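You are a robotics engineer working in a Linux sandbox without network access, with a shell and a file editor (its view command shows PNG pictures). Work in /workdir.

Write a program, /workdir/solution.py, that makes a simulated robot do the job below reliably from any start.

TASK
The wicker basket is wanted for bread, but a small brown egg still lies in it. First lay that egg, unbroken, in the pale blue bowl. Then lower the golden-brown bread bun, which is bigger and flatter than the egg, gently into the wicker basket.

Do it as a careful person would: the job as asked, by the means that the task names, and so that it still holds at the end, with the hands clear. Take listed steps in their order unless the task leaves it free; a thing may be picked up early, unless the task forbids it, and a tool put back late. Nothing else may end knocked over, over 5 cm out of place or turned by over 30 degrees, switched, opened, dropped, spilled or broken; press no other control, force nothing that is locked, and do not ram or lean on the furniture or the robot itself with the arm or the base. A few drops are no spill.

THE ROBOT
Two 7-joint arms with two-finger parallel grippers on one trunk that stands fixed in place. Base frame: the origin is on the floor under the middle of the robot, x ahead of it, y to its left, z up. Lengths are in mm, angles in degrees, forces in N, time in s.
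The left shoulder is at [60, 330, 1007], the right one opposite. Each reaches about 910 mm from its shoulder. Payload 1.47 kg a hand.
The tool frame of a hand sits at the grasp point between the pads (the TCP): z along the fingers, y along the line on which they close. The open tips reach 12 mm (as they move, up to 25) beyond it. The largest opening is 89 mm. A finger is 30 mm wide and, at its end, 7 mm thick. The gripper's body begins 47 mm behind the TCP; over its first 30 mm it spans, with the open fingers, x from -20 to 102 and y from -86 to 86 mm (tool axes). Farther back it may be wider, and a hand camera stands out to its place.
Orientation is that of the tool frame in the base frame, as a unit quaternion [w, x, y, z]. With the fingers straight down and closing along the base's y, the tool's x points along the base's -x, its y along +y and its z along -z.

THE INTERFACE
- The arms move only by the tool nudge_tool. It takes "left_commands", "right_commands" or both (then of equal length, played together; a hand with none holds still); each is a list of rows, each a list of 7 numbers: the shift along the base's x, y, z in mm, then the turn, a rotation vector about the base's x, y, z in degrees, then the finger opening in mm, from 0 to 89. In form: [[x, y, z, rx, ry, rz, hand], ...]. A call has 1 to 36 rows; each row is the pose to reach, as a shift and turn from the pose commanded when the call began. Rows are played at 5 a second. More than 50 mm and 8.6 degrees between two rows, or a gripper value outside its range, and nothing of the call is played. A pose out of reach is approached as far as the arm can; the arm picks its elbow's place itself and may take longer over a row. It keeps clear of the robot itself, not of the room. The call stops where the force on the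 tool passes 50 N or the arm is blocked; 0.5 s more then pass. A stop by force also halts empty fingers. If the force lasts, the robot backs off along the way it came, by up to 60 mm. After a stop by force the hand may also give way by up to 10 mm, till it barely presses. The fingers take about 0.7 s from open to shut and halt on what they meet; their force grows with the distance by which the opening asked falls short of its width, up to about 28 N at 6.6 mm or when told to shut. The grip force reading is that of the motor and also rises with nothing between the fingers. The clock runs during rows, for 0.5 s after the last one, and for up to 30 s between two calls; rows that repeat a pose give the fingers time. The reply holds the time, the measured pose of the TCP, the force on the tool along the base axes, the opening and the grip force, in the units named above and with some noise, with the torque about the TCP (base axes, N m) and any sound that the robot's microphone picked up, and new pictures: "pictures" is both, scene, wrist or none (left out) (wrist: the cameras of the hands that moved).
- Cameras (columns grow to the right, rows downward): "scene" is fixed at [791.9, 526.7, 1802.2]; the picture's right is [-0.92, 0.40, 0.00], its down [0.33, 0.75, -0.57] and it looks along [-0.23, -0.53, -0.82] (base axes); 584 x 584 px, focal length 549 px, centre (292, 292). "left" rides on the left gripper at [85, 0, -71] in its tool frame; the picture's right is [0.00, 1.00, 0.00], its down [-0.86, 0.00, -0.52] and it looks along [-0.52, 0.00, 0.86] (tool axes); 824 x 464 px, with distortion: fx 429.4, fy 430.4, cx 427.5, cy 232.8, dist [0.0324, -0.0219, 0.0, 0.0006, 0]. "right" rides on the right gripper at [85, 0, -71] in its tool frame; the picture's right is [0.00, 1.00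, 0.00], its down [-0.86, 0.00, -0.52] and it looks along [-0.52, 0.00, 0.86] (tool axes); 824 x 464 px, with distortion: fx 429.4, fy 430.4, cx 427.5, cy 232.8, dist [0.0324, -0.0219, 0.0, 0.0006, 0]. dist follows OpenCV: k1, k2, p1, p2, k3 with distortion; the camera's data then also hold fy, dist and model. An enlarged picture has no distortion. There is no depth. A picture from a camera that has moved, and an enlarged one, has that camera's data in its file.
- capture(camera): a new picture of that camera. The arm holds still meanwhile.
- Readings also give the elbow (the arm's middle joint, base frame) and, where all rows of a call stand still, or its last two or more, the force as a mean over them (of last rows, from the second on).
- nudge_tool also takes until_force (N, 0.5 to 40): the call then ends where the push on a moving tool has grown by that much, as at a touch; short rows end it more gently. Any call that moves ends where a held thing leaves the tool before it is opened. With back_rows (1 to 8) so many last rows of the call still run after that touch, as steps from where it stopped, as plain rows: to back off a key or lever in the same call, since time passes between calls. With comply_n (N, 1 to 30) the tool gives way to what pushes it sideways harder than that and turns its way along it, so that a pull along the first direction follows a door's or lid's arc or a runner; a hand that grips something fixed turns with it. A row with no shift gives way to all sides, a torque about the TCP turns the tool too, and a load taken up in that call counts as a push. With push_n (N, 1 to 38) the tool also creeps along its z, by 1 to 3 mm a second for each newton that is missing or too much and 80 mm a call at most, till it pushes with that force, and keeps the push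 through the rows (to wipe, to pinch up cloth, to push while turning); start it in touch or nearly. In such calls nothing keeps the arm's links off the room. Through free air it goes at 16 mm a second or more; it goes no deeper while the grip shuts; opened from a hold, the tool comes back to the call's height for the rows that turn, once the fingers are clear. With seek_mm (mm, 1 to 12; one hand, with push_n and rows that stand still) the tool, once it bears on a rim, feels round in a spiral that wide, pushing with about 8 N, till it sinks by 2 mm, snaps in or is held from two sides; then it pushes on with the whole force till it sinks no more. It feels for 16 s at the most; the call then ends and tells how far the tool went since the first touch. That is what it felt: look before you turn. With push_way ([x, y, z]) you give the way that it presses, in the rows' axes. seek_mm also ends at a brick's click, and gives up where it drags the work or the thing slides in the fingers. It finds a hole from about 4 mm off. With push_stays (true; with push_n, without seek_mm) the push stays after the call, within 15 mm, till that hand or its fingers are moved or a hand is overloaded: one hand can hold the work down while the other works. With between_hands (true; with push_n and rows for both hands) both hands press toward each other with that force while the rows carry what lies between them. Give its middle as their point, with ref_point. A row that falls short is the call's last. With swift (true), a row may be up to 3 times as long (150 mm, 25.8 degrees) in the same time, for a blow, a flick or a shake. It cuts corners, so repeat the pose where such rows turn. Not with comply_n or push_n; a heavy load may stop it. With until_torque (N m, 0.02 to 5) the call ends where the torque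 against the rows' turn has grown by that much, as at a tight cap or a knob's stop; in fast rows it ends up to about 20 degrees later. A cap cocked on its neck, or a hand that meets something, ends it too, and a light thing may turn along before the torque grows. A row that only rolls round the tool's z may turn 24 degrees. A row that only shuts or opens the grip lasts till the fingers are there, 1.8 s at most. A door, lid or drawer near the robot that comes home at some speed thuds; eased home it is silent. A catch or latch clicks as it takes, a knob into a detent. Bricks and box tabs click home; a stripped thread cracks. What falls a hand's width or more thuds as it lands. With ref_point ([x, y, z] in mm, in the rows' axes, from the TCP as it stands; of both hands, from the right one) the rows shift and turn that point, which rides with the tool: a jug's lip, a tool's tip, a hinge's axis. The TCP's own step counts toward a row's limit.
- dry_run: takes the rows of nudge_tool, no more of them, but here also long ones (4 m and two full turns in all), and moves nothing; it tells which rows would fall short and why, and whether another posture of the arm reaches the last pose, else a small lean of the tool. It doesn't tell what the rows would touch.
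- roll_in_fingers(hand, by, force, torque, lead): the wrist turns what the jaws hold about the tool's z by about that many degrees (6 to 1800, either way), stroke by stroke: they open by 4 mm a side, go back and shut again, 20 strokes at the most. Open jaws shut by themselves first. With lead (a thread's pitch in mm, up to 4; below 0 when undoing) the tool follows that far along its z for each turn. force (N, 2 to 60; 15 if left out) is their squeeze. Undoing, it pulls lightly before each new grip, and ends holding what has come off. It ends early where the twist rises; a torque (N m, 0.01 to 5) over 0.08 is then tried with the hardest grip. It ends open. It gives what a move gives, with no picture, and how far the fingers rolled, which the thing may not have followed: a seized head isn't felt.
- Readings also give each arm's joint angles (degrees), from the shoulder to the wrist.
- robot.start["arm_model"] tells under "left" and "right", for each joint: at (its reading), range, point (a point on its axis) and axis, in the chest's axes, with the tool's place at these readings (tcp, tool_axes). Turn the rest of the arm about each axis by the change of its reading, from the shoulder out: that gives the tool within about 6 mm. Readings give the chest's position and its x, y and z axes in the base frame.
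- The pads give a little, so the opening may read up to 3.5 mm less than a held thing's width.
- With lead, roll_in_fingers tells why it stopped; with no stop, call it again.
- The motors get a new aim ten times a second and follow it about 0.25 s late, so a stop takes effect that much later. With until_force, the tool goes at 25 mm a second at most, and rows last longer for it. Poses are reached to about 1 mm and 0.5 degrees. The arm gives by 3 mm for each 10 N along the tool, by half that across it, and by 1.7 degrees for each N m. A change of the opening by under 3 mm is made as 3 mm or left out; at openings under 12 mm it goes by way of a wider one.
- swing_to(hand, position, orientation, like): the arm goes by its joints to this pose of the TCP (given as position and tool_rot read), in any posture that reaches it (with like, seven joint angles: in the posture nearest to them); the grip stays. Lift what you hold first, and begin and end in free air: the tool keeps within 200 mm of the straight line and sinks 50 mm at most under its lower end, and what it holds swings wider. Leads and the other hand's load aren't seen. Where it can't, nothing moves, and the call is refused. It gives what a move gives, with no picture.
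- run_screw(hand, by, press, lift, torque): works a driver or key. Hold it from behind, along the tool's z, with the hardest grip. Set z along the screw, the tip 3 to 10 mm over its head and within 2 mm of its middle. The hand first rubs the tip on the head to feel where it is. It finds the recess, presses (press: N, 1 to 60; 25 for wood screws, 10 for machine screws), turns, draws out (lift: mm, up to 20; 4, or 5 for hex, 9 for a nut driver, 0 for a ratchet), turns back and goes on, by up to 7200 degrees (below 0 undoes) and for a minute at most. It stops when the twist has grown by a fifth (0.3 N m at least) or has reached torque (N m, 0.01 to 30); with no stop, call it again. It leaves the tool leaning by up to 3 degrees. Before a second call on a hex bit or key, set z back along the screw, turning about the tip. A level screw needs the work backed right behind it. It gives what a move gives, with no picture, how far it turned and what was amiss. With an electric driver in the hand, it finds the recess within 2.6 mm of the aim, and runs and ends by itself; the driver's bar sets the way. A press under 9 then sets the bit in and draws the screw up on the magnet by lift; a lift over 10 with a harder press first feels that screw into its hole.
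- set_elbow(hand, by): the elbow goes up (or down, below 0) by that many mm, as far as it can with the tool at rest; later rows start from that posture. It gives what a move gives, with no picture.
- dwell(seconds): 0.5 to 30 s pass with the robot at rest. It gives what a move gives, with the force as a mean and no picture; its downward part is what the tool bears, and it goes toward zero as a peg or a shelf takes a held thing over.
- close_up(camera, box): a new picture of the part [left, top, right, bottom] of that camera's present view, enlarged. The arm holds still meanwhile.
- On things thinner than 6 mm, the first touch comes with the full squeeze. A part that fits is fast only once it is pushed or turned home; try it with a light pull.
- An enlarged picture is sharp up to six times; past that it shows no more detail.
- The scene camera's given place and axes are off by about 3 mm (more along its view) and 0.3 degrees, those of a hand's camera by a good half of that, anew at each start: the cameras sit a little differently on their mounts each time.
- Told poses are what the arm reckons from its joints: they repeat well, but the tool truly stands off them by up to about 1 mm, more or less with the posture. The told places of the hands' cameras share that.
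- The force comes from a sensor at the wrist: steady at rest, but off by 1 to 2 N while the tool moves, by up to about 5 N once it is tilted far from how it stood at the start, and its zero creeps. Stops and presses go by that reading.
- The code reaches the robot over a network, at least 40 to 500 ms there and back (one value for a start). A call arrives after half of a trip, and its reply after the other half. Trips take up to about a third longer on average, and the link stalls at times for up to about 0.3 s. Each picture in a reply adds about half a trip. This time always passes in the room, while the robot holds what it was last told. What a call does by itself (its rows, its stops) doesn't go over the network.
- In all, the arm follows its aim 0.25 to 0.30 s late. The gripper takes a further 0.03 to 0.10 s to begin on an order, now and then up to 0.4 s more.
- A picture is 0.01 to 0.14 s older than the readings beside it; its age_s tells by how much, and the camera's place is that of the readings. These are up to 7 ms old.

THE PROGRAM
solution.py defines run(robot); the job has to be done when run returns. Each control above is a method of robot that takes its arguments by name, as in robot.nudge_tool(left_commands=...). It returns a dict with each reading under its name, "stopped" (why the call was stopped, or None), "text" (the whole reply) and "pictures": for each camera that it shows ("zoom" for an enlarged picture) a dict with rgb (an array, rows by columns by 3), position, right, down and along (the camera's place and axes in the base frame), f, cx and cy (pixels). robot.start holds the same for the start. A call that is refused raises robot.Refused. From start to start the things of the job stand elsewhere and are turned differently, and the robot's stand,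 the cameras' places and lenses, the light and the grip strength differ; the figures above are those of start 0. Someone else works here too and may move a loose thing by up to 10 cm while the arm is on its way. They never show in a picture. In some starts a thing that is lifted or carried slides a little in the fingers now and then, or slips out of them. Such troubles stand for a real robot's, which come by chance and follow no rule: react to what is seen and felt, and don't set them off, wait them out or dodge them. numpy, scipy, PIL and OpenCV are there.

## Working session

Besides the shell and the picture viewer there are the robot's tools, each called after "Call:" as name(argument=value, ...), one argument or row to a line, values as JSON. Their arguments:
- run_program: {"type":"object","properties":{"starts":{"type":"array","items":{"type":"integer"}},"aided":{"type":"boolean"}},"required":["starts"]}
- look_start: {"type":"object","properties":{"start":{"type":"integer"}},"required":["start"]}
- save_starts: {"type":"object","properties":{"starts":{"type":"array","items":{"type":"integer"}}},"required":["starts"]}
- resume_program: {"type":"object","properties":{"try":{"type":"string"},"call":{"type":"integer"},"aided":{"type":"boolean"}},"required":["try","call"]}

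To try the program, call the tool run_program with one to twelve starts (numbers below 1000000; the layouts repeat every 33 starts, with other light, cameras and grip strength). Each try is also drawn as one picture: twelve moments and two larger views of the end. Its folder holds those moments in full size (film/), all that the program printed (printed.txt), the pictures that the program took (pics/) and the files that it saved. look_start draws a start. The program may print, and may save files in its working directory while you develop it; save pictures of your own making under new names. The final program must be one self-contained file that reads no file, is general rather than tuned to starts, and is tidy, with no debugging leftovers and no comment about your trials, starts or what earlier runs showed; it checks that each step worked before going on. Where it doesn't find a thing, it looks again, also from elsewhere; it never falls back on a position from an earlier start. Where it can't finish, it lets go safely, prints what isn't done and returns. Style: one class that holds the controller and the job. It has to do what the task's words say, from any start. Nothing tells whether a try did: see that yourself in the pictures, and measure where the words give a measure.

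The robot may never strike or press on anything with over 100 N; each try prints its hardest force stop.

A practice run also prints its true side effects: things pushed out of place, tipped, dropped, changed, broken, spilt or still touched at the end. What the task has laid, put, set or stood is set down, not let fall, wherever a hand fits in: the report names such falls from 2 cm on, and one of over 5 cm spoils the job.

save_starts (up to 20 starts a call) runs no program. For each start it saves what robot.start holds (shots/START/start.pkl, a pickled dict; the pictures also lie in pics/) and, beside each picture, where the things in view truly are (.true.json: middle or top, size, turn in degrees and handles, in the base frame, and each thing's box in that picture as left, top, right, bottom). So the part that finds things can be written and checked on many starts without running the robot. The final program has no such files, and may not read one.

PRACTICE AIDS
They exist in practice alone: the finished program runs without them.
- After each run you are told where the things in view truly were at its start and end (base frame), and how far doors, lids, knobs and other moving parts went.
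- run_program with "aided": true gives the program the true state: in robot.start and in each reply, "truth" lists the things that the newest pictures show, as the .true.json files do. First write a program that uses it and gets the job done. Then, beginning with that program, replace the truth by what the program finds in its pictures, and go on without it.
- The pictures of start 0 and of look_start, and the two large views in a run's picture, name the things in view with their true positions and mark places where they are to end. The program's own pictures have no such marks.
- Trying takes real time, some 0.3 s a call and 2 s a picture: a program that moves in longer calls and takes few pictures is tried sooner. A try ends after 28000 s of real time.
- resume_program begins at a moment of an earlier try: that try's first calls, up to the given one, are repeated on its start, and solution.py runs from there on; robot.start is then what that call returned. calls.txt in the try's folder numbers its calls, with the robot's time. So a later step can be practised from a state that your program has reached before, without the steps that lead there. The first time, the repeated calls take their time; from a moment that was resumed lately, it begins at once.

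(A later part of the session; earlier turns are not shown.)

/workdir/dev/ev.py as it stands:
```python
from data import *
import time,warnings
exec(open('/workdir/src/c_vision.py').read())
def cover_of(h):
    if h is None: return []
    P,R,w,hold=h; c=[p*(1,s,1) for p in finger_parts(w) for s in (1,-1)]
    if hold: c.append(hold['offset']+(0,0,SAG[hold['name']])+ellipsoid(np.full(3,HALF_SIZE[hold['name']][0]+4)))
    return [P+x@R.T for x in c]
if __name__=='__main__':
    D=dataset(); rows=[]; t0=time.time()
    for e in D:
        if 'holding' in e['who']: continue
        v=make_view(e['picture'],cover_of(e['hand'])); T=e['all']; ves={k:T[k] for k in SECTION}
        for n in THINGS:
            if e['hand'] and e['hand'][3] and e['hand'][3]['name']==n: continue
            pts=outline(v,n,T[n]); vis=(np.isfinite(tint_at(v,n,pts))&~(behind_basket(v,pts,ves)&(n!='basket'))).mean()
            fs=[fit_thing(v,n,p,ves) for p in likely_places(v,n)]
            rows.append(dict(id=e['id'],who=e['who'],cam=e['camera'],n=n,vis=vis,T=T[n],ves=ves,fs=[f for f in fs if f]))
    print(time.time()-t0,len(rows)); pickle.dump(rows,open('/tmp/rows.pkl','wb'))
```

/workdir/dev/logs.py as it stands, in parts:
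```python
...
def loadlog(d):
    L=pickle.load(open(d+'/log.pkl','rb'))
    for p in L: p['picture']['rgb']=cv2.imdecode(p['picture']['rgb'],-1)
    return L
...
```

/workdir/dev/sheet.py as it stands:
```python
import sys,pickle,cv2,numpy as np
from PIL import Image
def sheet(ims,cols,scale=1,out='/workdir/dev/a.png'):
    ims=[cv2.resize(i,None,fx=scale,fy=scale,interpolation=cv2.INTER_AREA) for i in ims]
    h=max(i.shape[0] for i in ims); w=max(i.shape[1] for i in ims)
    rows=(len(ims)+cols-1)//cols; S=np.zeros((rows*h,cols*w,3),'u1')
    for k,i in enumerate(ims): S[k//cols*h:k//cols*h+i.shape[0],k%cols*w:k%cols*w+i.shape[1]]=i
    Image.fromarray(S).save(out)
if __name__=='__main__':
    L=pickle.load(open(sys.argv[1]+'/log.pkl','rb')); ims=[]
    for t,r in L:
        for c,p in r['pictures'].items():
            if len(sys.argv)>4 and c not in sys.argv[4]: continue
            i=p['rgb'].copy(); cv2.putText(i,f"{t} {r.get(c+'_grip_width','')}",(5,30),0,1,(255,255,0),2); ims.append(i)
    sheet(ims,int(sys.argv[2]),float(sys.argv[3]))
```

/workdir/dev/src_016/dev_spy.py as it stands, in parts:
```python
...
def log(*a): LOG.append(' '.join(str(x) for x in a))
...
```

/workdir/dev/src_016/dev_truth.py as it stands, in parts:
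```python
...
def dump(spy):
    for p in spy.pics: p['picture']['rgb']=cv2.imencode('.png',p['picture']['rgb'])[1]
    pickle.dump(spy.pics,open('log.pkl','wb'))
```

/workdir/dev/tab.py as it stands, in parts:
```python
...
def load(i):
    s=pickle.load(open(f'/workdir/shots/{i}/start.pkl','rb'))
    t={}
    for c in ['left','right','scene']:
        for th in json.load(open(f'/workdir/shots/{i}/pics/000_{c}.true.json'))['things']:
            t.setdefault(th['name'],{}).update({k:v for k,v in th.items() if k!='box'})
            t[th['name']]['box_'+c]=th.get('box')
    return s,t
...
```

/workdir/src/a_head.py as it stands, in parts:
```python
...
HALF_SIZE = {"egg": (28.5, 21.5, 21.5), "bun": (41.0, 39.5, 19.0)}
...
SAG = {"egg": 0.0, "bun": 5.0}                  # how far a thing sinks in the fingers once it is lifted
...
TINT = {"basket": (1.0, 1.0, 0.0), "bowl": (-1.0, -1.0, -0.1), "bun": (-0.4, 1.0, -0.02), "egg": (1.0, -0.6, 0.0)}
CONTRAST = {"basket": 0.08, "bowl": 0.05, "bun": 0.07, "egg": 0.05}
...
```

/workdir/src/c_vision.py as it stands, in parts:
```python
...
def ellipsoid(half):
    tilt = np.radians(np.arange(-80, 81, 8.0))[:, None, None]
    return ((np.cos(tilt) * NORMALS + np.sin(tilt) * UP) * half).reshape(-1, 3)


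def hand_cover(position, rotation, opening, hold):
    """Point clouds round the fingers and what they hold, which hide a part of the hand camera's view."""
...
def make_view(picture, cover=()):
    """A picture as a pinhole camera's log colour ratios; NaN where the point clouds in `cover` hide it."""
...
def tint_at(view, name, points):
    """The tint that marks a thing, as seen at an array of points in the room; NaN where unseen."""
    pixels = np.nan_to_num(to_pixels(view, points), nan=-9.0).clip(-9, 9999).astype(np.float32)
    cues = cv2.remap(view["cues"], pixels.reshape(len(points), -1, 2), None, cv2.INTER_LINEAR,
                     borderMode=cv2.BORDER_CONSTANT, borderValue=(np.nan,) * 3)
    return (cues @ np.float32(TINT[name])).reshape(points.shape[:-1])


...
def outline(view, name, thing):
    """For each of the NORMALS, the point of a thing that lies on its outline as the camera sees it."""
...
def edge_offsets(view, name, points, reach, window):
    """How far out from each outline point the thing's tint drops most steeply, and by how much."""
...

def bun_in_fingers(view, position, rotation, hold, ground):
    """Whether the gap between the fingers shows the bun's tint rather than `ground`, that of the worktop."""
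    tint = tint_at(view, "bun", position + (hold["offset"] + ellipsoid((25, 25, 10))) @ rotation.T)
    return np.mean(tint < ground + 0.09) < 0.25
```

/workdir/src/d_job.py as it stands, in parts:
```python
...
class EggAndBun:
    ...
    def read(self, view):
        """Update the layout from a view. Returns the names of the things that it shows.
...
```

```bash
cd /workdir; cut -c1-230 runs/017_start190/log.txt | sed -n 1,125p; ls runs/017_start190 runs/017_start190/film; cat dev/logs.py dev/v.py
```

```text
0.0 PIC0 look scene
       basket 785,20 s0.77 e6 | bowl 689,-278 s0.77 e5 | bun 688,317 s0.77 e7 | egg 771,47 s0.76 e6 t21
5.3 locate>inspect>travel>park>swing l [341.1, 379.2, 1220.3] F[-0.2, 0.0, -0.1] w88.9 f0.1 
9.2 locate>inspect>travel>swing r [600.3, -285.2, 1229.5] F[2.1, 0.5, -0.2] w88.9 f0.0 
11.2 locate>inspect>travel r [644.7, -280.9, 1152.9] F[2.1, 0.2, -0.6] w88.9 f0.1 
11.2 PIC1 locate>inspect>look right
       bowl 679,-276 s0.97 e3 | egg 759,50 s0.32 e7 t-10 MOVED13
15.6 locate>inspect>travel r [710.4, -15.4, 1217.9] F[4.1, 0.4, -1.1] w88.9 f0.1 
15.6 PIC2 locate>inspect>look right
       basket 772,18 s0.82 e4 MOVED13 | bowl 679,-277 s0.18 e10 | bun 673,319 s1.00 e5 MOVED15 | egg 759,48 s1.00 e4 t9
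18.0 locate>inspect>travel r [697.6, -18.1, 1218.4] F[3.8, 0.4, -0.9] w88.9 f0.1 
18.0 PIC3 locate>inspect>look right
       basket 772,19 s0.82 e4 | bowl 679,-278 s0.22 e9 | bun 674,319 s1.00 e5 | egg 760,49 s1.00 e4 t11
22.3 slide_basket>approach>hover>travel r [764.0, -94.5, 1129.2] F[2.1, 0.4, -0.2] w46.4 f0.0 
22.3 PIC4 slide_basket>approach>look right
       basket 771,20 s0.48 e4 | bowl 676,-282 s0.33 e5 | egg 759,49 s0.97 e4 t14
30.3 slide_basket r [763.0, -92.2, 1004.3] F[1.8, -0.1, -0.4] w46.4 f0.0 
32.0 slide_basket>set_fingers r [763.1, -92.1, 1004.5] F[1.7, 0.4, 0.0] w22.3 f0.3 
33.7 slide_basket>set_fingers r [763.3, -91.7, 1005.5] F[0.8, 0.1, 1.3] w17.6 f23.7 
37.1 slide_basket r [728.4, -111.0, 1005.0] F[3.7, 1.2, 2.1] w18.0 f23.8 
39.1 slide_basket>set_fingers r [727.9, -111.3, 1004.7] F[1.9, 0.2, -0.4] w46.4 f0.0 
41.7 slide_basket>locate>inspect>travel>rise r [727.9, -111.8, 1069.0] F[2.0, 0.1, -0.3] w46.4 f0.1 
44.6 slide_basket>locate>inspect>travel r [675.0, -28.3, 1224.1] F[3.3, 0.3, -1.0] w46.4 f0.1 
44.6 PIC5 slide_basket>locate>inspect>look right
       basket 749,-1 s0.69 e5 MOVED13 | bowl 678,-279 s0.44 e5 | bun 674,319 s1.00 e5 | egg 741,30 s0.97 e4 t3 MOVED17
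48.9 locate>inspect>travel r [633.5, -282.8, 1152.8] F[2.3, 0.2, -0.5] w46.4 f0.0 
48.9 PIC6 locate>inspect>look right
       basket 744,-5 s0.28 e12 | bowl 679,-276 s1.00 e3 | egg 738,32 s0.51 e5 t-15
53.1 locate>inspect>travel r [687.1, -29.8, 1223.1] F[3.6, 0.3, -1.1] w46.4 f0.1 
53.1 PIC7 locate>inspect>look right
       basket 748,-1 s0.70 e5 | bowl 679,-278 s0.37 e5 | bun 674,319 s1.00 e5 | egg 741,31 s1.00 e4 t4
53.1 PIC8 locate>inspect>look right
       basket 748,-0 s0.65 e5 | bowl 679,-278 s0.40 e5 | bun 674,319 s1.00 e5 | egg 740,31 s1.00 e4 t5
58.4 take>approach>hover>travel r [738.3, 1.1, 1069.1] F[2.7, 0.0, -0.8] w58.3 f0.0 
58.4 PIC9 take>approach>look right
       basket 744,6 s0.21 e14 | bun 673,319 s0.63 e4 | egg 741,30 s1.00 e3 t5
63.9 take>approach r [738.8, 17.3, 993.1] F[2.3, -0.3, -0.7] w58.3 f0.0 
63.9 PIC10 take>approach>look right
       egg 741,30 s1.00 e2 t6
68.5 take r [739.6, 27.6, 948.3] F[2.3, -0.1, -0.8] w58.3 f0.1 
70.3 take>set_fingers r [739.6, 27.5, 947.6] F[2.1, -0.2, -0.7] w53.3 f0.0 
71.8 take>set_fingers r [739.6, 27.5, 947.6] F[2.1, -0.2, -0.7] w49.3 f0.1 
73.3 take>set_fingers r [739.6, 27.5, 947.6] F[2.2, -0.3, -0.7] w46.4 f0.0 
74.9 take>set_fingers r [739.4, 27.6, 948.8] F[2.2, 0.1, -0.6] w42.5 f0.5 
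76.4 take>set_fingers r [739.4, 27.6, 948.8] F[2.2, -0.1, 1.4] w42.5 f15.5 
78.9 take r [739.9, 24.5, 962.8] F[2.0, -0.2, -1.4] w42.5 f16.4 
82.3 take>rise r [739.8, -0.1, 1069.7] F[2.7, -0.1, -1.5] w42.5 f15.3 
87.3 set_down>approach>hover>travel r [680.2, -276.4, 1069.3] F[0.5, -0.4, -0.8] w42.5 f15.3 
87.3 PIC11 set_down>approach>look right
       bowl 678,-277 s0.68 e3
92.4 set_down>approach r [679.0, -275.9, 999.6] F[0.5, -0.4, -0.4] w42.5 f15.7 
92.4 PIC12 set_down>approach>look right
       bowl 678,-277 s0.61 e3
95.9 set_down>lower_to_rest r [678.7, -276.0, 970.1] F[0.5, -0.4, -0.2] w42.5 f15.8 
100.9 set_down>lower_to_rest r [678.9, -276.1, 957.1] F[0.4, -0.1, 0.5] w42.5 f16.0 stopped in row 21 (right hand): the force on the tool changed by as much as was asked; the commanded pose now lies on the row's line, as far along
102.6 set_down>let_go>set_fingers r [678.9, -276.1, 957.2] F[0.4, -0.3, 0.1] w52.9 f0.0 
106.1 set_down>let_go>rise r [678.5, -277.3, 1070.0] F[0.5, -0.4, -0.2] w52.9 f0.0 
108.7 locate>inspect>travel r [632.4, -281.2, 1153.5] F[2.5, 0.1, -0.7] w52.9 f0.1 
108.7 PIC13 locate>inspect>look right
       basket 744,-4 s0.26 e12 | bowl 678,-276 s0.69 e4 | egg 673,-282 s1.00 e3 t9
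112.5 locate>inspect>travel>park>swing r [341.3, -379.1, 1220.1] F[0.9, -0.3, -0.1] w52.9 f0.0 
114.8 locate>inspect>travel>swing l [646.9, 47.2, 1228.5] F[-0.5, -0.1, 0.1] w88.9 f0.1 
116.3 locate>inspect>travel l [687.9, 29.5, 1224.3] F[-0.2, -0.2, -0.1] w88.9 f0.0 
116.3 PIC14 locate>inspect>look left
       basket 747,-3 s0.92 e4 | bowl 678,-279 s0.53 e5 | bun 672,318 s0.25 e9 | egg 673,-284 s0.95 e4 t0
121.0 locate>inspect>travel l [628.2, 320.8, 1148.4] F[-0.4, -0.1, -0.1] w88.9 f0.0 
121.0 PIC15 locate>inspect>look left
       bun 674,318 s1.00 e3
126.9 take>approach>hover>travel l [674.8, 318.2, 1070.8] F[-0.3, -0.3, 0.1] w88.9 f0.0 
126.9 PIC16 take>approach>look left
       bun 674,317 s1.00 e3
133.0 take>approach l [673.9, 318.2, 978.5] F[-0.1, -0.2, 0.0] w88.9 f0.0 
133.0 PIC17 take>approach>look left
       bun 673,317 s0.65 e2
137.5 take l [673.3, 318.4, 933.6] F[-0.2, -0.3, 0.2] w88.9 f0.1 
139.7 take>set_fingers l [673.4, 318.4, 933.8] F[0.0, -0.2, 0.3] w79.9 f0.4 
141.8 take>set_fingers l [673.4, 318.4, 933.9] F[-0.1, -0.2, 0.5] w68.4 f1.0 
141.8 PIC18 take>holding left
144.8 take l [672.9, 318.2, 948.0] F[0.1, 0.0, -0.3] w68.0 f0.4 
148.3 take>rise l [673.5, 318.6, 1070.2] F[-0.1, -0.1, -0.4] w68.0 f0.6 
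148.3 PIC19 take>holding left
152.6 locate>inspect>travel l [686.6, 27.6, 1225.0] F[-0.4, -0.1, -0.2] w68.0 f0.6 
152.6 PIC20 locate>inspect>look left
       basket 748,-4 s0.47 e5 | bowl 678,-279 s0.58 e5 | egg 672,-285 s0.84 e4 t-3
157.3 locate>inspect>travel l [628.6, 319.2, 1148.7] F[-0.3, 0.2, -0.3] w68.0 f0.6 
157.3 PIC21 locate>inspect>look left
       basket 743,3 s0.17 e15
160.2 locate>places_to_search>withdraw>park>swing l [340.6, 379.6, 1219.7] F[-0.1, 0.0, -0.4] w68.0 f0.6 
160.2 PIC22 locate>places_to_search scene
       basket 758,2 s0.95 e6 | bowl 689,-277 s0.39 e5 | egg 683,-282 s0.92 e5 t13
164.3 locate>inspect>travel>swing l [520.7, -247.2, 1211.9] F[-0.2, -0.3, -0.6] w68.0 f0.2 
167.5 locate>inspect>travel l [579.3, -324.6, 1096.1] F[-0.1, -0.3, -0.2] w68.0 f0.5 
167.5 PIC23 locate>inspect>look left
       bowl 678,-277 s0.38 e4 | egg 675,-283 s0.31 e6 t19
172.6 locate>inspect>travel l [687.5, 24.9, 1223.7] F[-0.3, -0.1, -0.4] w68.0 f0.3 
172.6 PIC24 locate>inspect>look left
       basket 748,-4 s0.56 e5 | bowl 678,-279 s0.67 e5 | egg 672,-284 s0.89 e4 t0
176.8 locate>inspect>travel l [613.5, -217.3, 1139.1] F[-0.2, -0.3, -0.3] w68.0 f0.6 
176.8 PIC25 locate>inspect>look left
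       basket 745,-4 s0.18 e16 | bowl 678,-278 s0.43 e4 | egg 679,-286 s0.79 e3 t25
181.5 locate>inspect>travel l [606.1, 118.4, 1128.5] F[-0.2, 0.0, -0.3] w68.0 f0.8 
181.5 PIC26 locate>inspect>look left
       basket 753,2 s0.35 e8
184.7 locate>inspect>travel l [578.1, 135.2, 1258.6] F[0.0, -0.1, -0.4] w68.0 f0.4 
184.7 PIC27 locate>inspect>look left
       basket 742,-3 s0.44 e7
188.4 locate>inspect>travel l [574.9, 356.7, 1258.4] F[-0.2, 0.0, -0.5] w68.0 f0.1 
188.4 PIC28 locate>inspect>look left
       
191.7 locate>inspect>travel l [745.5, 355.2, 1244.8] F[-0.2, 0.1, -0.5] w68.0 f0.5 
191.7 PIC29 locate>inspect>look left
       basket 744,3 s0.19 e13
195.5 locate>inspect>travel l [737.3, 148.5, 1241.8] F[-0.4, 0.1, -0.5] w68.0 f0.8 
195.5 PIC30 locate>inspect>look left
       basket 748,-6 s0.50 e5
199.1 locate>inspect>travel l [718.9, -46.7, 1227.9] F[-0.5, -0.1, -0.5] w68.0 f0.5 
199.1 PIC31 locate>inspect>look left
       bowl 678,-277 s0.69 e4 | egg 672,-284 s0.92 e4 t1
202.5 locate>inspect>travel l [681.4, -214.3, 1181.8] F[-0.4, -0.3, -0.7] w68.0 f0.2 
202.5 PIC32 locate>inspect>look left
       
205.9 locate>inspect>travel l [532.0, -252.7, 1232.5] F[-0.2, -0.3, -0.4] w68.0 f0.2 
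205.9 PIC33 locate>inspect>look left
       basket 743,-5 s0.25 e14 | bowl 679,-278 s0.58 e4 | egg 673,-283 s1.00 e4 t9
209.4 locate>inspect>travel l [566.3, -77.9, 1254.9] F[-0.2, -0.2, -0.5] w68.0 f0.2 
runs/017_start190:
calls.txt
film
film.png
log.pkl
log.txt
pics
printed.txt
solution.py

runs/017_start190/film:
00_0s.png
01_11s.png
02_37s.png
03_64s.png
04_82s.png
05_101s.png
06_121s.png
07_153s.png
08_182s.png
09_218s.png
10_257s.png
11_299s.png
import pickle,cv2,numpy as np,sys,glob
sys.path.insert(0,'/workdir/dev')
from sheet import sheet
def loadlog(d):
    L=pickle.load(open(d+'/log.pkl','rb'))
    for p in L: p['picture']['rgb']=cv2.imdecode(p['picture']['rgb'],-1)
    return L
if __name__=='__main__':
    L=loadlog(sys.argv[1]); ims=[]
    for k,p in enumerate(L):
        i=p['picture']['rgb'].copy(); 
        if i.shape[0]>464: i=cv2.resize(i,(464,464))
        cv2.putText(i,f"{k} {p['t']:.0f} {p['who'][-40:]}",(5,30),0,0.9,(255,255,0),2); ims.append(i)
    a,b=(int(v) for v in sys.argv[2:4]) if len(sys.argv)>2 else (0,99)
    ims=ims[a:b]; c=4 if len(ims)>9 else 3 if len(ims)>4 else 2
    sheet(ims,c,min(1,1600/c/824))
from ev import *
def show(specs):
    ims=[]
    for sp in specs:
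        i,n=sp.split(':')
        r,s,k=i.split('.'); e=loadlog(f'/workdir/runs/{r}_start{s}')[int(k)]
        h=e['hand']; v=make_view(e['picture'],hand_cover(*h) if h else ()); L=e['layout']
        t=v['cues']@np.float32(TINT[n]); im=e['picture']['rgb'].copy()
        if e['picture'].get('dist') is not None: im=cv2.undistort(im,np.r_[np.c_[np.diag(v['focal']),v['centre']],[[0,0,1]]],np.array(e['picture']['dist'],float))
        im[~np.isfinite(t)]//=2
        for c,p in zip([(0,255,0),(255,255,0),(0,255,255),(255,0,255)],likely_places(v,n)+([L[n]['at']] if n in L else [])):
            f=fit_thing(v,n,p,L); print(i,n,p[:2],f and {k:np.round(x,2).tolist() for k,x in f.items()})
            if f:
                for q in to_pixels(v,outline(v,n,f)):
                    if np.isfinite(q[0]): cv2.circle(im,tuple(int(x) for x in q),1 if h is None else 2,c,-1)
        ims+= [im,cv2.applyColorMap((np.nan_to_num(t+.2).clip(0,.7)*364).astype('u1'),cv2.COLORMAP_TURBO)[...,::-1]]
    sheet(ims,2 if len(ims)<5 else 4,.85 if len(ims)<5 else .48)
show(sys.argv[1:])
```

View /workdir/runs/017_start190/film.png

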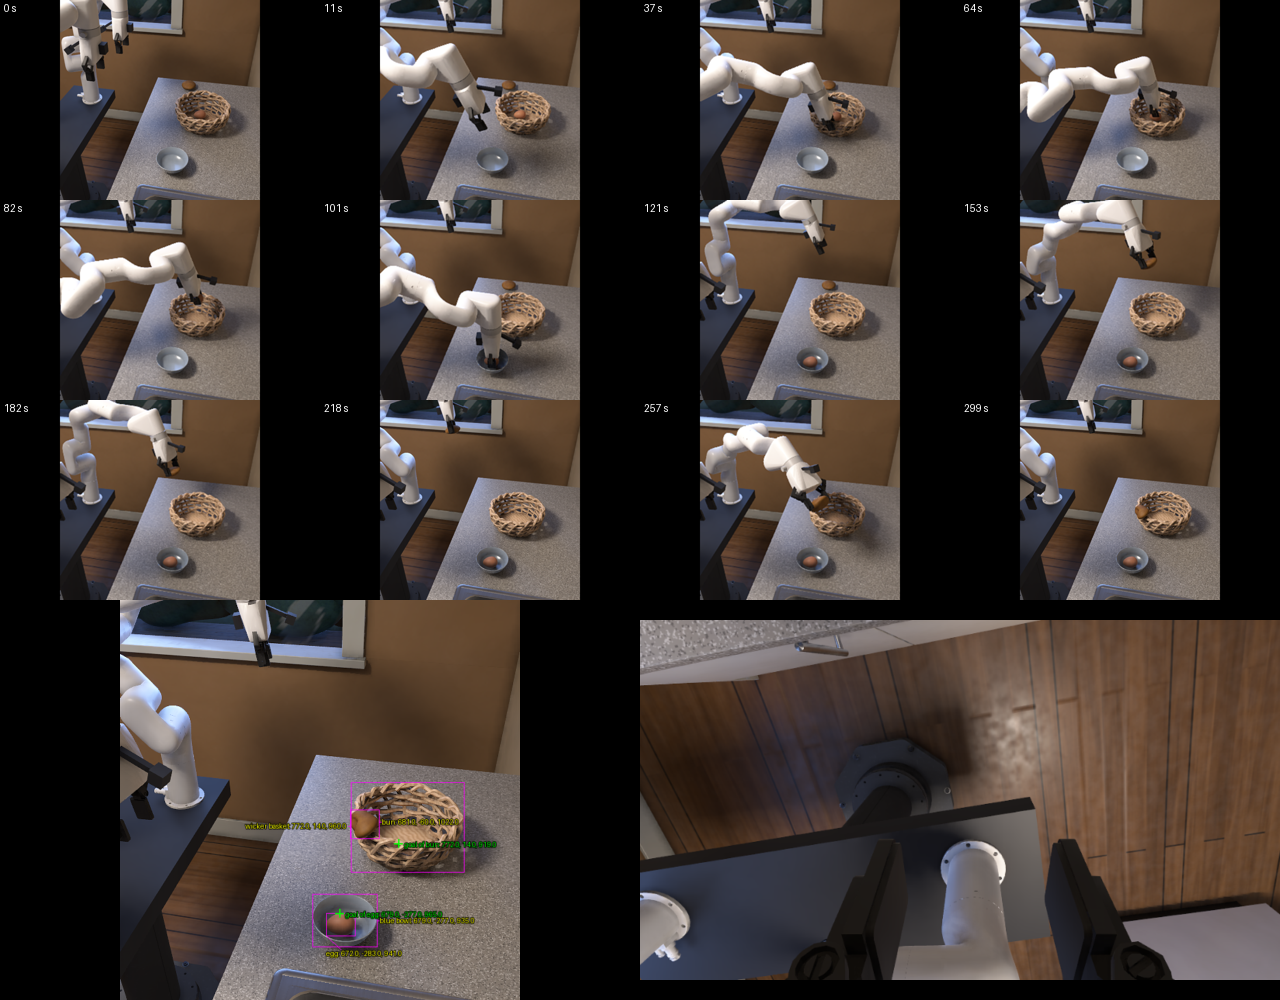

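```bash
cd /workdir; python dev/logs.py runs/017_start190 17 21; cat dev/ev.py dev/hb.py; cut -c1-200 runs/017_start190/log.txt | tail -32
```

```text
from data import *
import time,warnings
exec(open('/workdir/src/c_vision.py').read())
def cover_of(h):
    if h is None: return []
    P,R,w,hold=h; c=[p*(1,s,1) for p in finger_parts(w) for s in (1,-1)]
    if hold: c.append(hold['offset']+(0,0,SAG[hold['name']])+ellipsoid(np.full(3,HALF_SIZE[hold['name']][0]+4)))
    return [P+x@R.T for x in c]
if __name__=='__main__':
    D=dataset(); rows=[]; t0=time.time()
    for e in D:
        if 'holding' in e['who']: continue
        v=make_view(e['picture'],cover_of(e['hand'])); T=e['all']; ves={k:T[k] for k in SECTION}
        for n in THINGS:
            if e['hand'] and e['hand'][3] and e['hand'][3]['name']==n: continue
            pts=outline(v,n,T[n]); vis=(np.isfinite(tint_at(v,n,pts))&~(behind_basket(v,pts,ves)&(n!='basket'))).mean()
            fs=[fit_thing(v,n,p,ves) for p in likely_places(v,n)]
            rows.append(dict(id=e['id'],who=e['who'],cam=e['camera'],n=n,vis=vis,T=T[n],ves=ves,fs=[f for f in fs if f]))
    print(time.time()-t0,len(rows)); pickle.dump(rows,open('/tmp/rows.pkl','wb'))
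from ev import *
np.set_printoptions(precision=2,suppress=True,linewidth=170)
D=dataset(shots=False)
last=None
for e in D:
    h=e['hand']
    if h is None: continue
    P,R,w,hold=h
    held=hold is not None and hold['name']=='bun'
    if not held and not ('take' in e['who'] and w>80): continue
    off=hold['offset'] if held else np.array([0,0,3.])
    v=make_view(e['picture'],cover_of((P,R,68,None)))
    pts=P+(off+ellipsoid(np.array([25.,25,10])))@R.T
    t=tint_at(v,'bun',pts)
    print(e['id'],'HELD' if held else 'empty',e['who'][-22:],round(P[2]),np.nanpercentile(t,[10,25,50,90]),np.isfinite(t).mean().round(2))
       basket 744,3 s0.28 e9
250.3 locate>inspect>travel l [737.3, 150.4, 1242.5] F[-0.2, 0.1, -0.4] w68.0 f1.1 
250.3 PIC44 locate>inspect>look left
       basket 747,-6 s0.50 e5
253.8 locate>inspect>travel l [718.8, -45.5, 1228.1] F[-0.3, -0.2, -0.5] w68.0 f0.7 
253.8 PIC45 locate>inspect>look left
       bowl 678,-277 s0.72 e4 | egg 672,-284 s0.95 e4 t0
257.2 locate>inspect>travel l [682.3, -212.7, 1182.8] F[-0.4, -0.2, -0.5] w68.0 f0.2 
257.2 PIC46 locate>inspect>look left
       
260.6 locate>inspect>travel l [532.2, -251.5, 1232.7] F[0.0, -0.3, -0.5] w68.0 f0.1 
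260.6 PIC47 locate>inspect>look left
       basket 743,-5 s0.25 e14 | bowl 679,-278 s0.50 e4 | egg 673,-283 s1.00 e4 t8
264.3 locate>inspect>travel l [566.0, -76.3, 1255.1] F[-0.1, -0.1, -0.5] w68.0 f0.5 
264.3 PIC48 locate>inspect>look left
       basket 749,-2 s0.65 e5 | bowl 678,-277 s0.32 e5 | egg 673,-284 s0.97 e4 t5
267.7 give_up>return_basket>locate>inspect>travel l [687.3, 27.2, 1223.8] F[-0.4, -0.1, -0.3] w68.0 f0.6 
267.7 PIC49 give_up>return_basket>locate>inspect>look left
       basket 748,-3 s0.54 e5 | bowl 678,-279 s0.54 e5 | egg 672,-283 s0.92 e4 t-1
271.4 give_up>return_basket>slide_basket>approach>hover>travel l [653.8, -66.4, 1130.1] F[0.2, -0.2, -0.4] w45.7 f1.8 
271.4 PIC50 give_up>return_basket>slide_basket>approach>look left
       basket 747,-3 s0.25 e5
279.4 give_up>return_basket>slide_basket l [652.8, -66.0, 1005.6] F[-1.4, -1.6, 1.4] w45.4 f1.6 
281.6 give_up>return_basket>slide_basket>set_fingers l [653.0, -66.0, 1005.6] F[-0.4, -0.8, 1.9] w24.1 f7.1 
283.4 give_up>return_basket>slide_basket>set_fingers l [654.1, -64.5, 1006.1] F[0.3, 2.1, 2.3] w18.0 f21.5 
286.5 give_up>return_basket>slide_basket l [674.9, -45.4, 1006.2] F[-2.1, -2.0, 2.9] w17.6 f21.3 
289.5 give_up>return_basket>slide_basket>set_fingers l [674.8, -45.5, 1006.2] F[-0.2, -0.3, 0.0] w45.7 f0.0 
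292.0 give_up>return_basket>slide_basket>locate>inspect>travel>rise l [676.1, -44.1, 1070.0] F[0.0, -0.2, 0.0] w45.7 f0.1 
295.0 give_up>return_basket>slide_basket>locate>inspect>travel l [700.0, 47.0, 1221.4] F[-0.3, -0.1, -0.1] w45.7 f0.0 
295.0 PIC51 give_up>return_basket>slide_basket>locate>inspect>look left
       basket 777,11 s0.74 e4 | bowl 678,-279 s0.44 e5 | egg 672,-284 s0.95 e5 t-2
298.4 give_up>withdraw>park>swing l [340.1, 379.9, 1219.8] F[0.0, 0.0, 0.0] w45.7 f0.1 
```

View /workdir/dev/a.png

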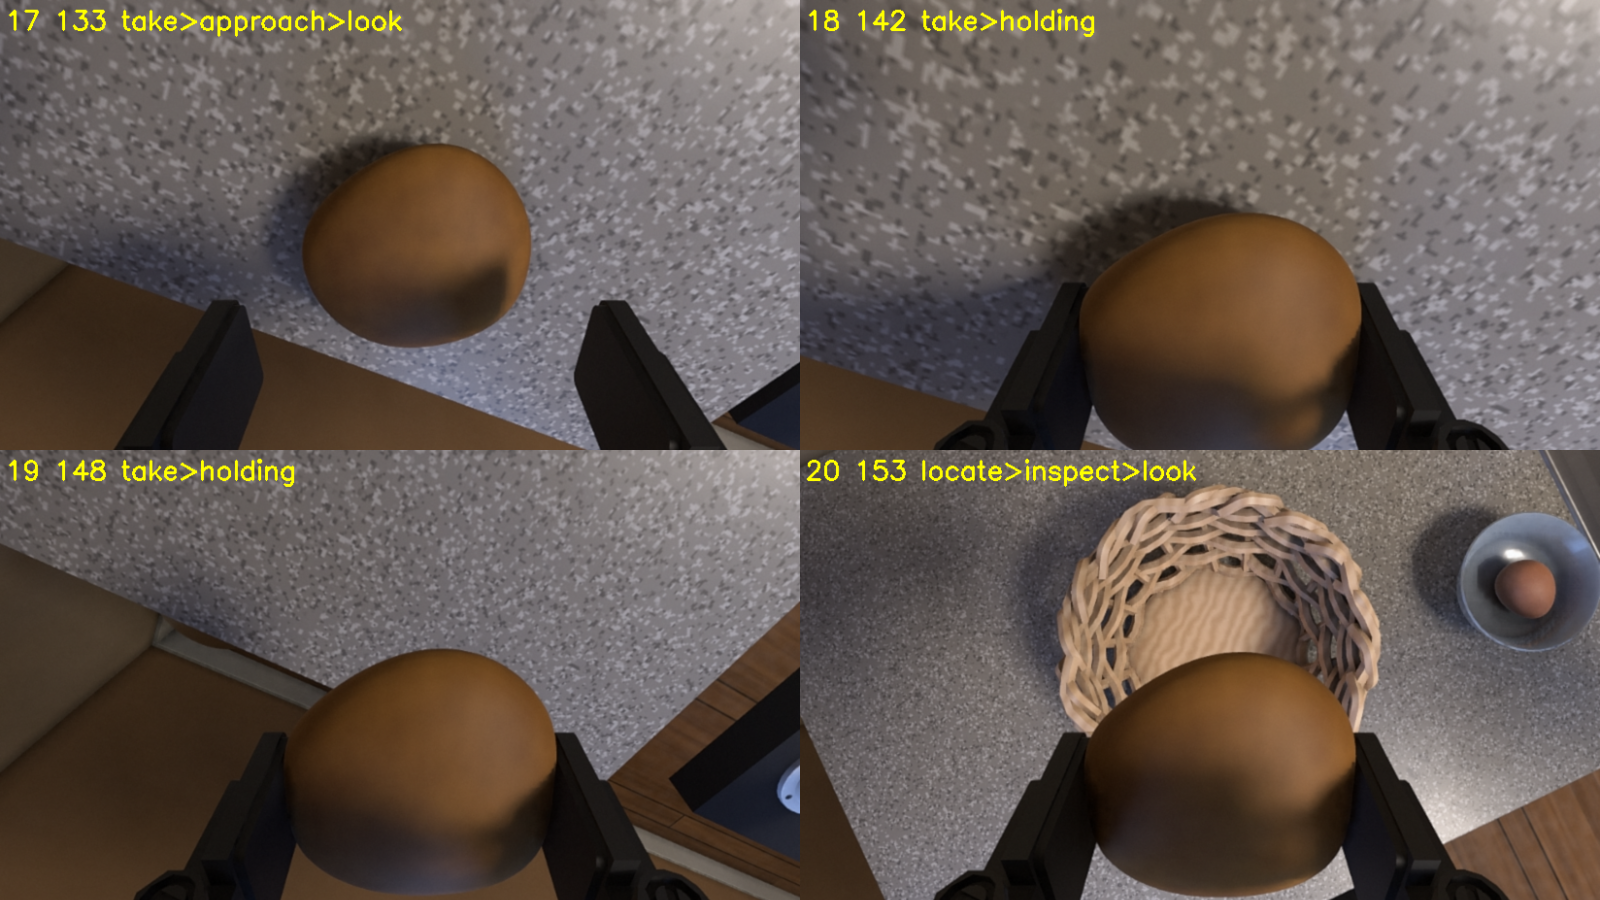

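```bash
cd /workdir/dev; cat data.py; cat > hb.py <<'EOF'
from ev import *
import glob,os
np.set_printoptions(precision=2,suppress=True,linewidth=170)
rows=[]
for d in sorted(glob.glob('/workdir/runs/*/log.pkl')):
    d=os.path.dirname(d); 
    try: L=loadlog(d)
    except Exception as x: continue
    off=None
    for e in L:
        if e['hand'] and e['hand'][3] and e['hand'][3]['name']=='bun': off=e['hand'][3]['offset']
    if off is None: continue
    for k,e in enumerate(L):
        h=e['hand']
        if h is None: continue
        P,R,w,hold=h
        held=hold is not None and hold['name']=='bun' or (d.endswith('017_start190') and 18<=k<=49)
        if not held and (hold or w<75): continue
        if not held and P[2]<1040: continue
        v=make_view(e['picture'],hand_cover(P,R,68,None))
        g=L[-1]['layout']['bun'].get('ground',-0.03)
        for ee in L:
            if ee['hand'] and ee['hand'][3] and ee['hand'][3]['name']=='bun': g=ee['layout']['bun'].get('ground',-0.03); break
        ts=[tint_at(v,'bun',P+(off+o+ellipsoid(np.array(hs,float)))@R.T)-g for o,hs in [((0,0,0),(25,25,10)),((15,0,0),(14,22,6)),((20,0,5),(12,20,6))]]
        rows.append(dict(id=d.split('/')[-1].replace('_start','.')+f'.{k}',held=held,who=e['who'],z=P[2],ts=ts,g=g))
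pickle.dump(rows,open('/tmp/hb.pkl','wb')); print(len(rows))
EOF
time python hb.py; python - <<'EOF'
import pickle,numpy as np
np.set_printoptions(precision=2,suppress=True,linewidth=170)
R=pickle.load(open('/tmp/hb.pkl','rb'))
for j in range(3):
    for held in (True,False):
        rs=[r for r in R if r['held']==held]
        q=np.array([np.nanpercentile(r['ts'][j],[25,50,75]) for r in rs])
        print(j,held,len(rs),[np.percentile(q[:,c],[0,1,5,50] if held else [50,90,97,100]) for c in range(3)])
print(np.percentile([r['g'] for r in R],[0,5,50,95,100]))
for held in (True,False):
    rs=sorted([r for r in R if r['held']==held],key=lambda r:np.nanmedian(r['ts'][1])*(1 if held else -1))
    for r in rs[:12]: print(held,r['id'],r['who'][-30:],round(r['z']),np.nanpercentile(r['ts'][1],[10,25,50,75]),round(float(r['g']),2))
EOF
```

```text
import sys,glob,pickle; sys.path.insert(0,'/workdir/dev')
import numpy as np,cv2
from logs import loadlog
from tab import load
from sheet import sheet
exec(''.join(open('/workdir/src/'+f).read() for f in ['a_head.py','b_geom.py','dev_truth.py']))
def dataset(pattern='runs/01[13]_*',shots=True):
    D=[]
    if shots:
        for i in sorted(int(x.split('/')[-1]) for x in glob.glob('/workdir/shots/*')):
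            s,t=load(i); T=true_layout([{**v,'name':k} for k,v in t.items()])
            D.append(dict(id=f's{i}',who='start',camera='scene',picture=s['pictures']['scene'],all=T,layout={},hand=None))
    for pat in pattern.split():
      for d in sorted(glob.glob('/workdir/'+pat)):
        for k,p in enumerate(loadlog(d)): D.append({**p,'id':d.split('/')[-1].replace('_start','.')+f'.{k}'})
    return D
583
0 True 257 [array([-0.07,  0.09,  0.14,  0.27]), array([-0.06,  0.17,  0.23,  0.34]), array([-0.05,  0.23,  0.29,  0.39])]
0 False 326 [array([-0.  ,  0.05,  0.11,  0.33]), array([0.03, 0.13, 0.24, 0.49]), array([0.13, 0.22, 0.35, 0.54])]
1 True 257 [array([-0.07,  0.19,  0.23,  0.34]), array([-0.06,  0.23,  0.27,  0.38]), array([-0.05,  0.27,  0.3 ,  0.43])]
1 False 326 [array([0.05, 0.11, 0.18, 0.49]), array([0.1 , 0.18, 0.31, 0.53]), array([0.16, 0.24, 0.35, 0.58])]
2 True 257 [array([-0.06,  0.2 ,  0.26,  0.38]), array([-0.06,  0.24,  0.29,  0.42]), array([-0.05,  0.27,  0.31,  0.46])]
2 False 326 [array([0.09, 0.15, 0.19, 0.39]), array([0.12, 0.2 , 0.3 , 0.53]), array([0.17, 0.26, 0.38, 0.58])]
[-0.16 -0.12 -0.05 -0.01  0.04]
True 011.0.14 transfer>take>holding 1070 [-0.07 -0.07 -0.06 -0.05] -0.03
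True 016.181.16 take>holding 1071 [0.13 0.15 0.19 0.24] 0.04
True 016.181.15 take>holding 934 [0.09 0.16 0.22 0.27] 0.04
True 013.28.20 transfer>take>holding 1070 [0.19 0.21 0.25 0.36] -0.03
True 013.17.15 transfer>take>holding 938 [0.23 0.24 0.25 0.27] -0.03
True 017.186.13 take>holding 933 [0.19 0.22 0.26 0.28] -0.03
True 016.181.18 set_down>approach>look 1131 [0.17 0.21 0.26 0.32] 0.04
True 013.17.16 transfer>take>holding 953 [0.24 0.25 0.26 0.28] -0.03
True 013.12.15 sfer>set_down>approach>holding 1068 [0.18 0.23 0.26 0.29] -0.03
True 016.181.17 set_down>approach>holding 1131 [0.17 0.22 0.26 0.33] 0.04
True 013.12.16 ransfer>set_down>approach>look 1068 [0.18 0.23 0.27 0.29] -0.03
True 017.186.14 take>holding 1070 [0.21 0.22 0.27 0.3 ] -0.03
False 016.180.11 take>approach>look 1070 [0.08 0.49 0.53 0.58] -0.07
False 015.160.14 take>approach>look 1071 [0.   0.29 0.4  0.44] -0.02
False 015.152.18 take>approach>look 1069 [-0.02  0.05  0.37  0.48] -0.04
False 016.175.11 take>approach>look 1068 [0.01 0.3  0.35 0.42] -0.03
False 016.176.13 take>approach>look 1070 [0.14 0.2  0.33 0.35] -0.11
False 016.174.11 take>approach>look 1070 [0.18 0.24 0.32 0.34] -0.11
False 016.168.15 take>approach>look 1070 [0.   0.04 0.32 0.38] -0.05
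False 017.190.16 take>approach>look 1071 [-0.02  0.11  0.32  0.33] -0.06
False 013.10.10 transfer>take>approach>look 1070 [-0.02  0.24  0.31  0.39] -0.03
False 015.162.10 take>approach>look 1071 [0.   0.22 0.31 0.37] -0.04
False 017.192.11 take>approach>look 1070 [0.   0.18 0.31 0.36] 0.0
False 013.20.13 transfer>take>approach>look 1070 [-0.05  0.03  0.3   0.38] -0.03
real	0m27.670s
user	0m28.674s
sys	0m2.383s
```

```bash
cd /workdir/dev; python - <<'EOF'
s=open('hb.py').read()
s=s.replace("        rows.append(","        TINT['g']=(0,0,1); pts=P+(off+(15,0,0)+ellipsoid(np.array((14,22,6.))))@R.T; gr=tint_at(v,'g',pts)\n        th=dict(at=P+R@(off+(0,0,5)),half=(41,41),turn=0); o,dr=edge_offsets(v,'bun',outline(v,'bun',th),8,1.5)\n        rows.append(")
s=s.replace("ts=ts,","ts=ts,gr=gr,o=o,dr=dr,")
open('hb.py','w').write(s)
EOF
python hb.py; python - <<'EOF'
import pickle,numpy as np,matplotlib; matplotlib.use('Agg'); import matplotlib.pyplot as plt
R=pickle.load(open('/tmp/hb.pkl','rb'))
f,a=plt.subplots(1,3,figsize=(18,6))
for held,c in((True,'g'),(False,'r')):
    rs=[r for r in R if r['held']==held]
    a[0].scatter([np.nanmedian(r['ts'][2]) for r in rs],[np.nanpercentile(r['gr'],60) for r in rs],c=c,s=8)
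    a[1].scatter([np.nanmedian(r['ts'][2]) for r in rs],[(r['dr']>.07).sum() for r in rs],c=c,s=8)
    a[2].scatter([np.nanmedian(r['ts'][2]) for r in rs],[np.nanpercentile(r['ts'][2],10) for r in rs],c=c,s=8)
plt.tight_layout(); plt.savefig('/workdir/dev/a.png',dpi=80)
EOF
```

```text
583Traceback (most recent call last):
  File "<stdin>", line 1, in <module>
ModuleNotFoundError: No module named 'matplotlib'
```

View /workdir/dev/a.png

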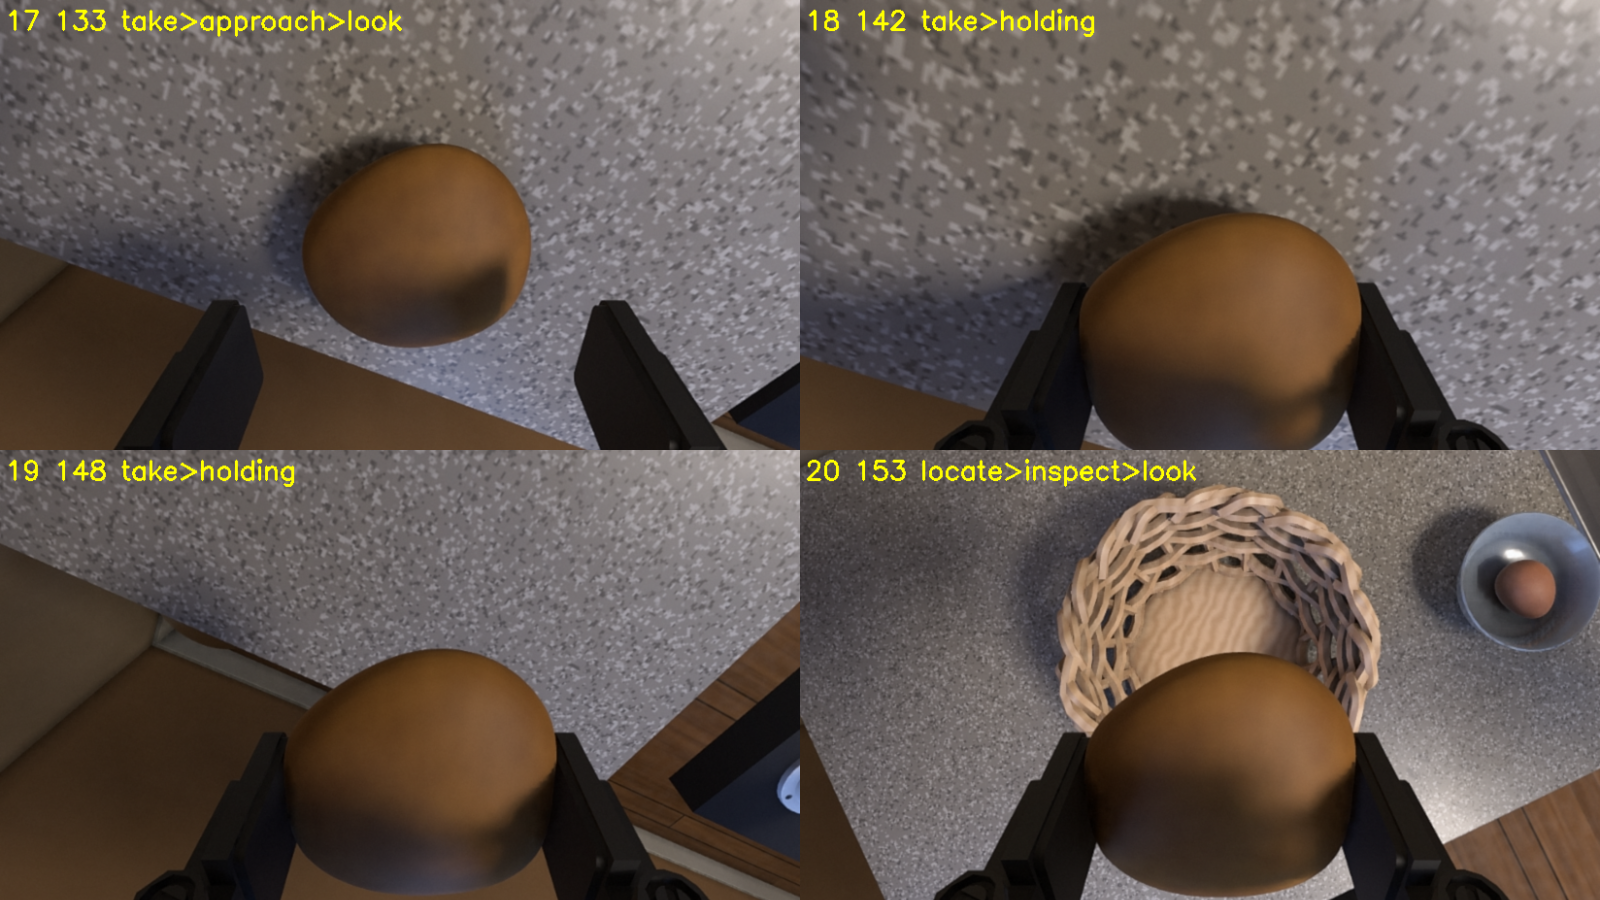

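```bash
cd /workdir/dev; cat > sc.py <<'EOF'
import numpy as np,cv2
def scatter(panels,out='/workdir/dev/a.png'):
    ims=[]
    for title,xs,ys,cs in panels:
        im=np.full((480,480,3),255,'u1'); xs=np.array(xs,float); ys=np.array(ys,float)
        x0,x1,y0,y1=np.nanmin(xs),np.nanmax(xs),np.nanmin(ys),np.nanmax(ys)
        for k in range(6):
            cv2.putText(im,f'{x0+k*(x1-x0)/5:.2f}',(30+k*82,475),0,.4,(0,0,0)); cv2.putText(im,f'{y0+k*(y1-y0)/5:.2f}',(0,450-k*84),0,.4,(0,0,0))
        for x,y,c in zip(xs,ys,cs):
            if np.isfinite(x+y): cv2.circle(im,(int(45+410*(x-x0)/(x1-x0)),int(448-420*(y-y0)/(y1-y0))),2,(0,160,0) if c else (0,0,255),-1)
        cv2.putText(im,title,(60,15),0,.5,(0,0,0)); ims.append(im)
    cv2.imwrite(out,np.hstack(ims))
EOF
python - <<'EOF'
import pickle,numpy as np
from sc import scatter
R=[r for r in pickle.load(open('/tmp/hb.pkl','rb')) if r['id']!='011.0.14']
x=[np.nanmedian(r['ts'][2]) for r in R]; c=[r['held'] for r in R]
scatter([('grain p60 vs median tint',x,[np.nanpercentile(r['gr'],60) for r in R],c),('edge count',x,[(r['dr']>.07).sum() for r in R],c),('tint p10',x,[np.nanpercentile(r['ts'][2],10) for r in R],c)])
EOF
```

```text
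(no output)
```

View /workdir/dev/a.png

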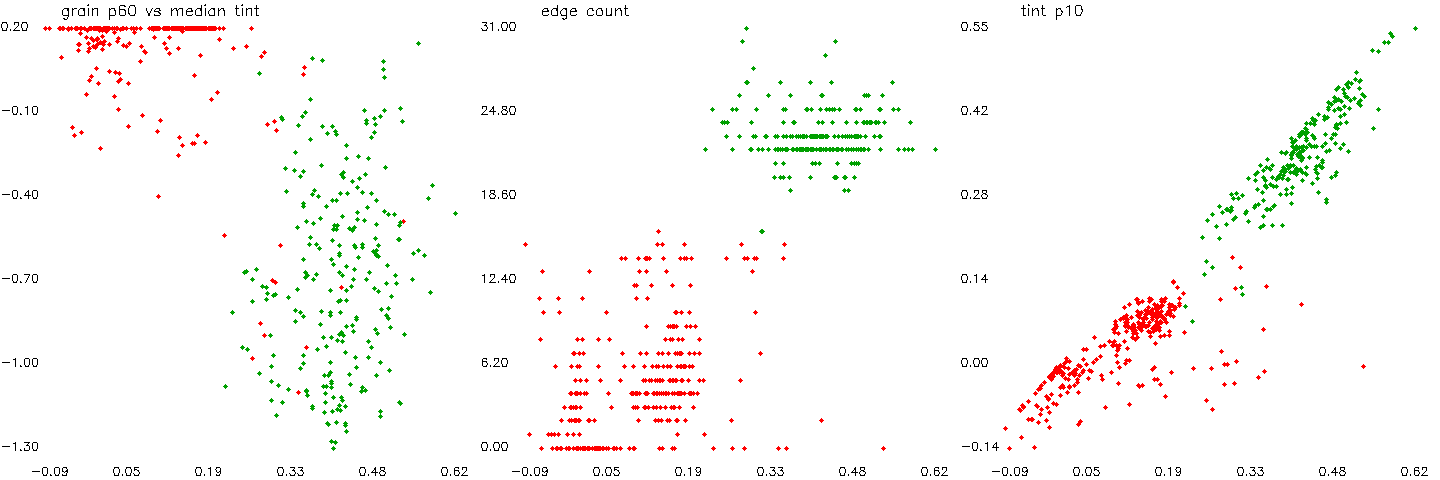

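```bash
cd /workdir; python - <<'EOF'
s=open('src/c_vision.py').read()
i=s.index('def bun_in_fingers')
s=s[:i]+'''def bun_in_fingers(view, position, rotation, hold, ground):
    """Whether the bun shows between the fingers, by its outline and by its tint over the worktop's (`ground`)."""
    middle = position + rotation @ (hold["offset"] + (0, 0, SAG["bun"]))
    points = outline(view, "bun", {"at": middle, "half": HALF_SIZE["bun"][:2], "turn": 0.0})
    edges = np.sum(edge_offsets(view, "bun", points, 10, 1.5)[1] > CONTRAST["bun"])
    tint = tint_at(view, "bun", middle + (ellipsoid((12, 20, 6)) + (20, 0, 0)) @ rotation.T)
    return edges / 20 + (np.nanmedian(tint) - ground) / 0.3 > 1.35
'''
open('src/c_vision.py','w').write(s)
EOF
cd dev; cat > hb2.py <<'EOF'
from ev import *
import glob,os
src=open('/workdir/src/c_vision.py').read(); exec(src[src.index('def bun_in_fingers'):].replace(' > 1.35',''))
rows=[]
for d in sorted(glob.glob('/workdir/runs/*/log.pkl')):
    d=os.path.dirname(d); L=loadlog(d)
    hs=[e for e in L if e['hand'] and e['hand'][3] and e['hand'][3]['name']=='bun']
    if not hs: continue
    H=hs[0]['hand'][3]; g=hs[0]['layout']['bun'].get('ground',-.03)
    for k,e in enumerate(L):
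        h=e['hand']
        if h is None: continue
        P,R,w,hold=h; i=d.split('/')[-1].replace('_start','.')+f'.{k}'
        held=(hold is not None and hold['name']=='bun' or (d.endswith('017_start190') and 18<=k<=49)) and i!='011.0.14'
        if not held and i!='011.0.14' and (hold or w<75 or P[2]<1040): continue
        v=make_view(e['picture'],hand_cover(P,R,68,None))
        # as if the bun had slid by 8 mm in the fingers
        sc=[bun_in_fingers(v,P,R,{**H,'offset':H['offset']+o},g) for o in [(0,0,0),(8,0,0),(-8,0,0),(0,0,-10)]]
        rows.append((held,i,e['who'][-25:],np.round(sc,2)))
H=[r for r in rows if r[0]]; E=[r for r in rows if not r[0]]
print('held',len(H),np.percentile([r[3] for r in H],[0,1,5,50],axis=0).round(2))
for r in sorted(H,key=lambda r:r[3][0])[:6]: print(r)
print('empty',len(E),np.percentile([r[3][0] for r in E],[50,90,95,100]),np.mean([r[3][0]>1.35 for r in E]))
for r in sorted(E,key=lambda r:-r[3][0])[:16]: print(r)
EOF
python hb2.py
```

```text
Traceback (most recent call last):
  File "/workdir/dev/hb2.py", line 6, in <module>
    d=os.path.dirname(d); L=loadlog(d)
                            ~~~~~~~^^^
  File "/workdir/dev/logs.py", line 6, in loadlog
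    for p in L: p['picture']['rgb']=cv2.imdecode(p['picture']['rgb'],-1)
                                                 ~^^^^^^^^^^^
TypeError: tuple indices must be integers or slices, not str
```

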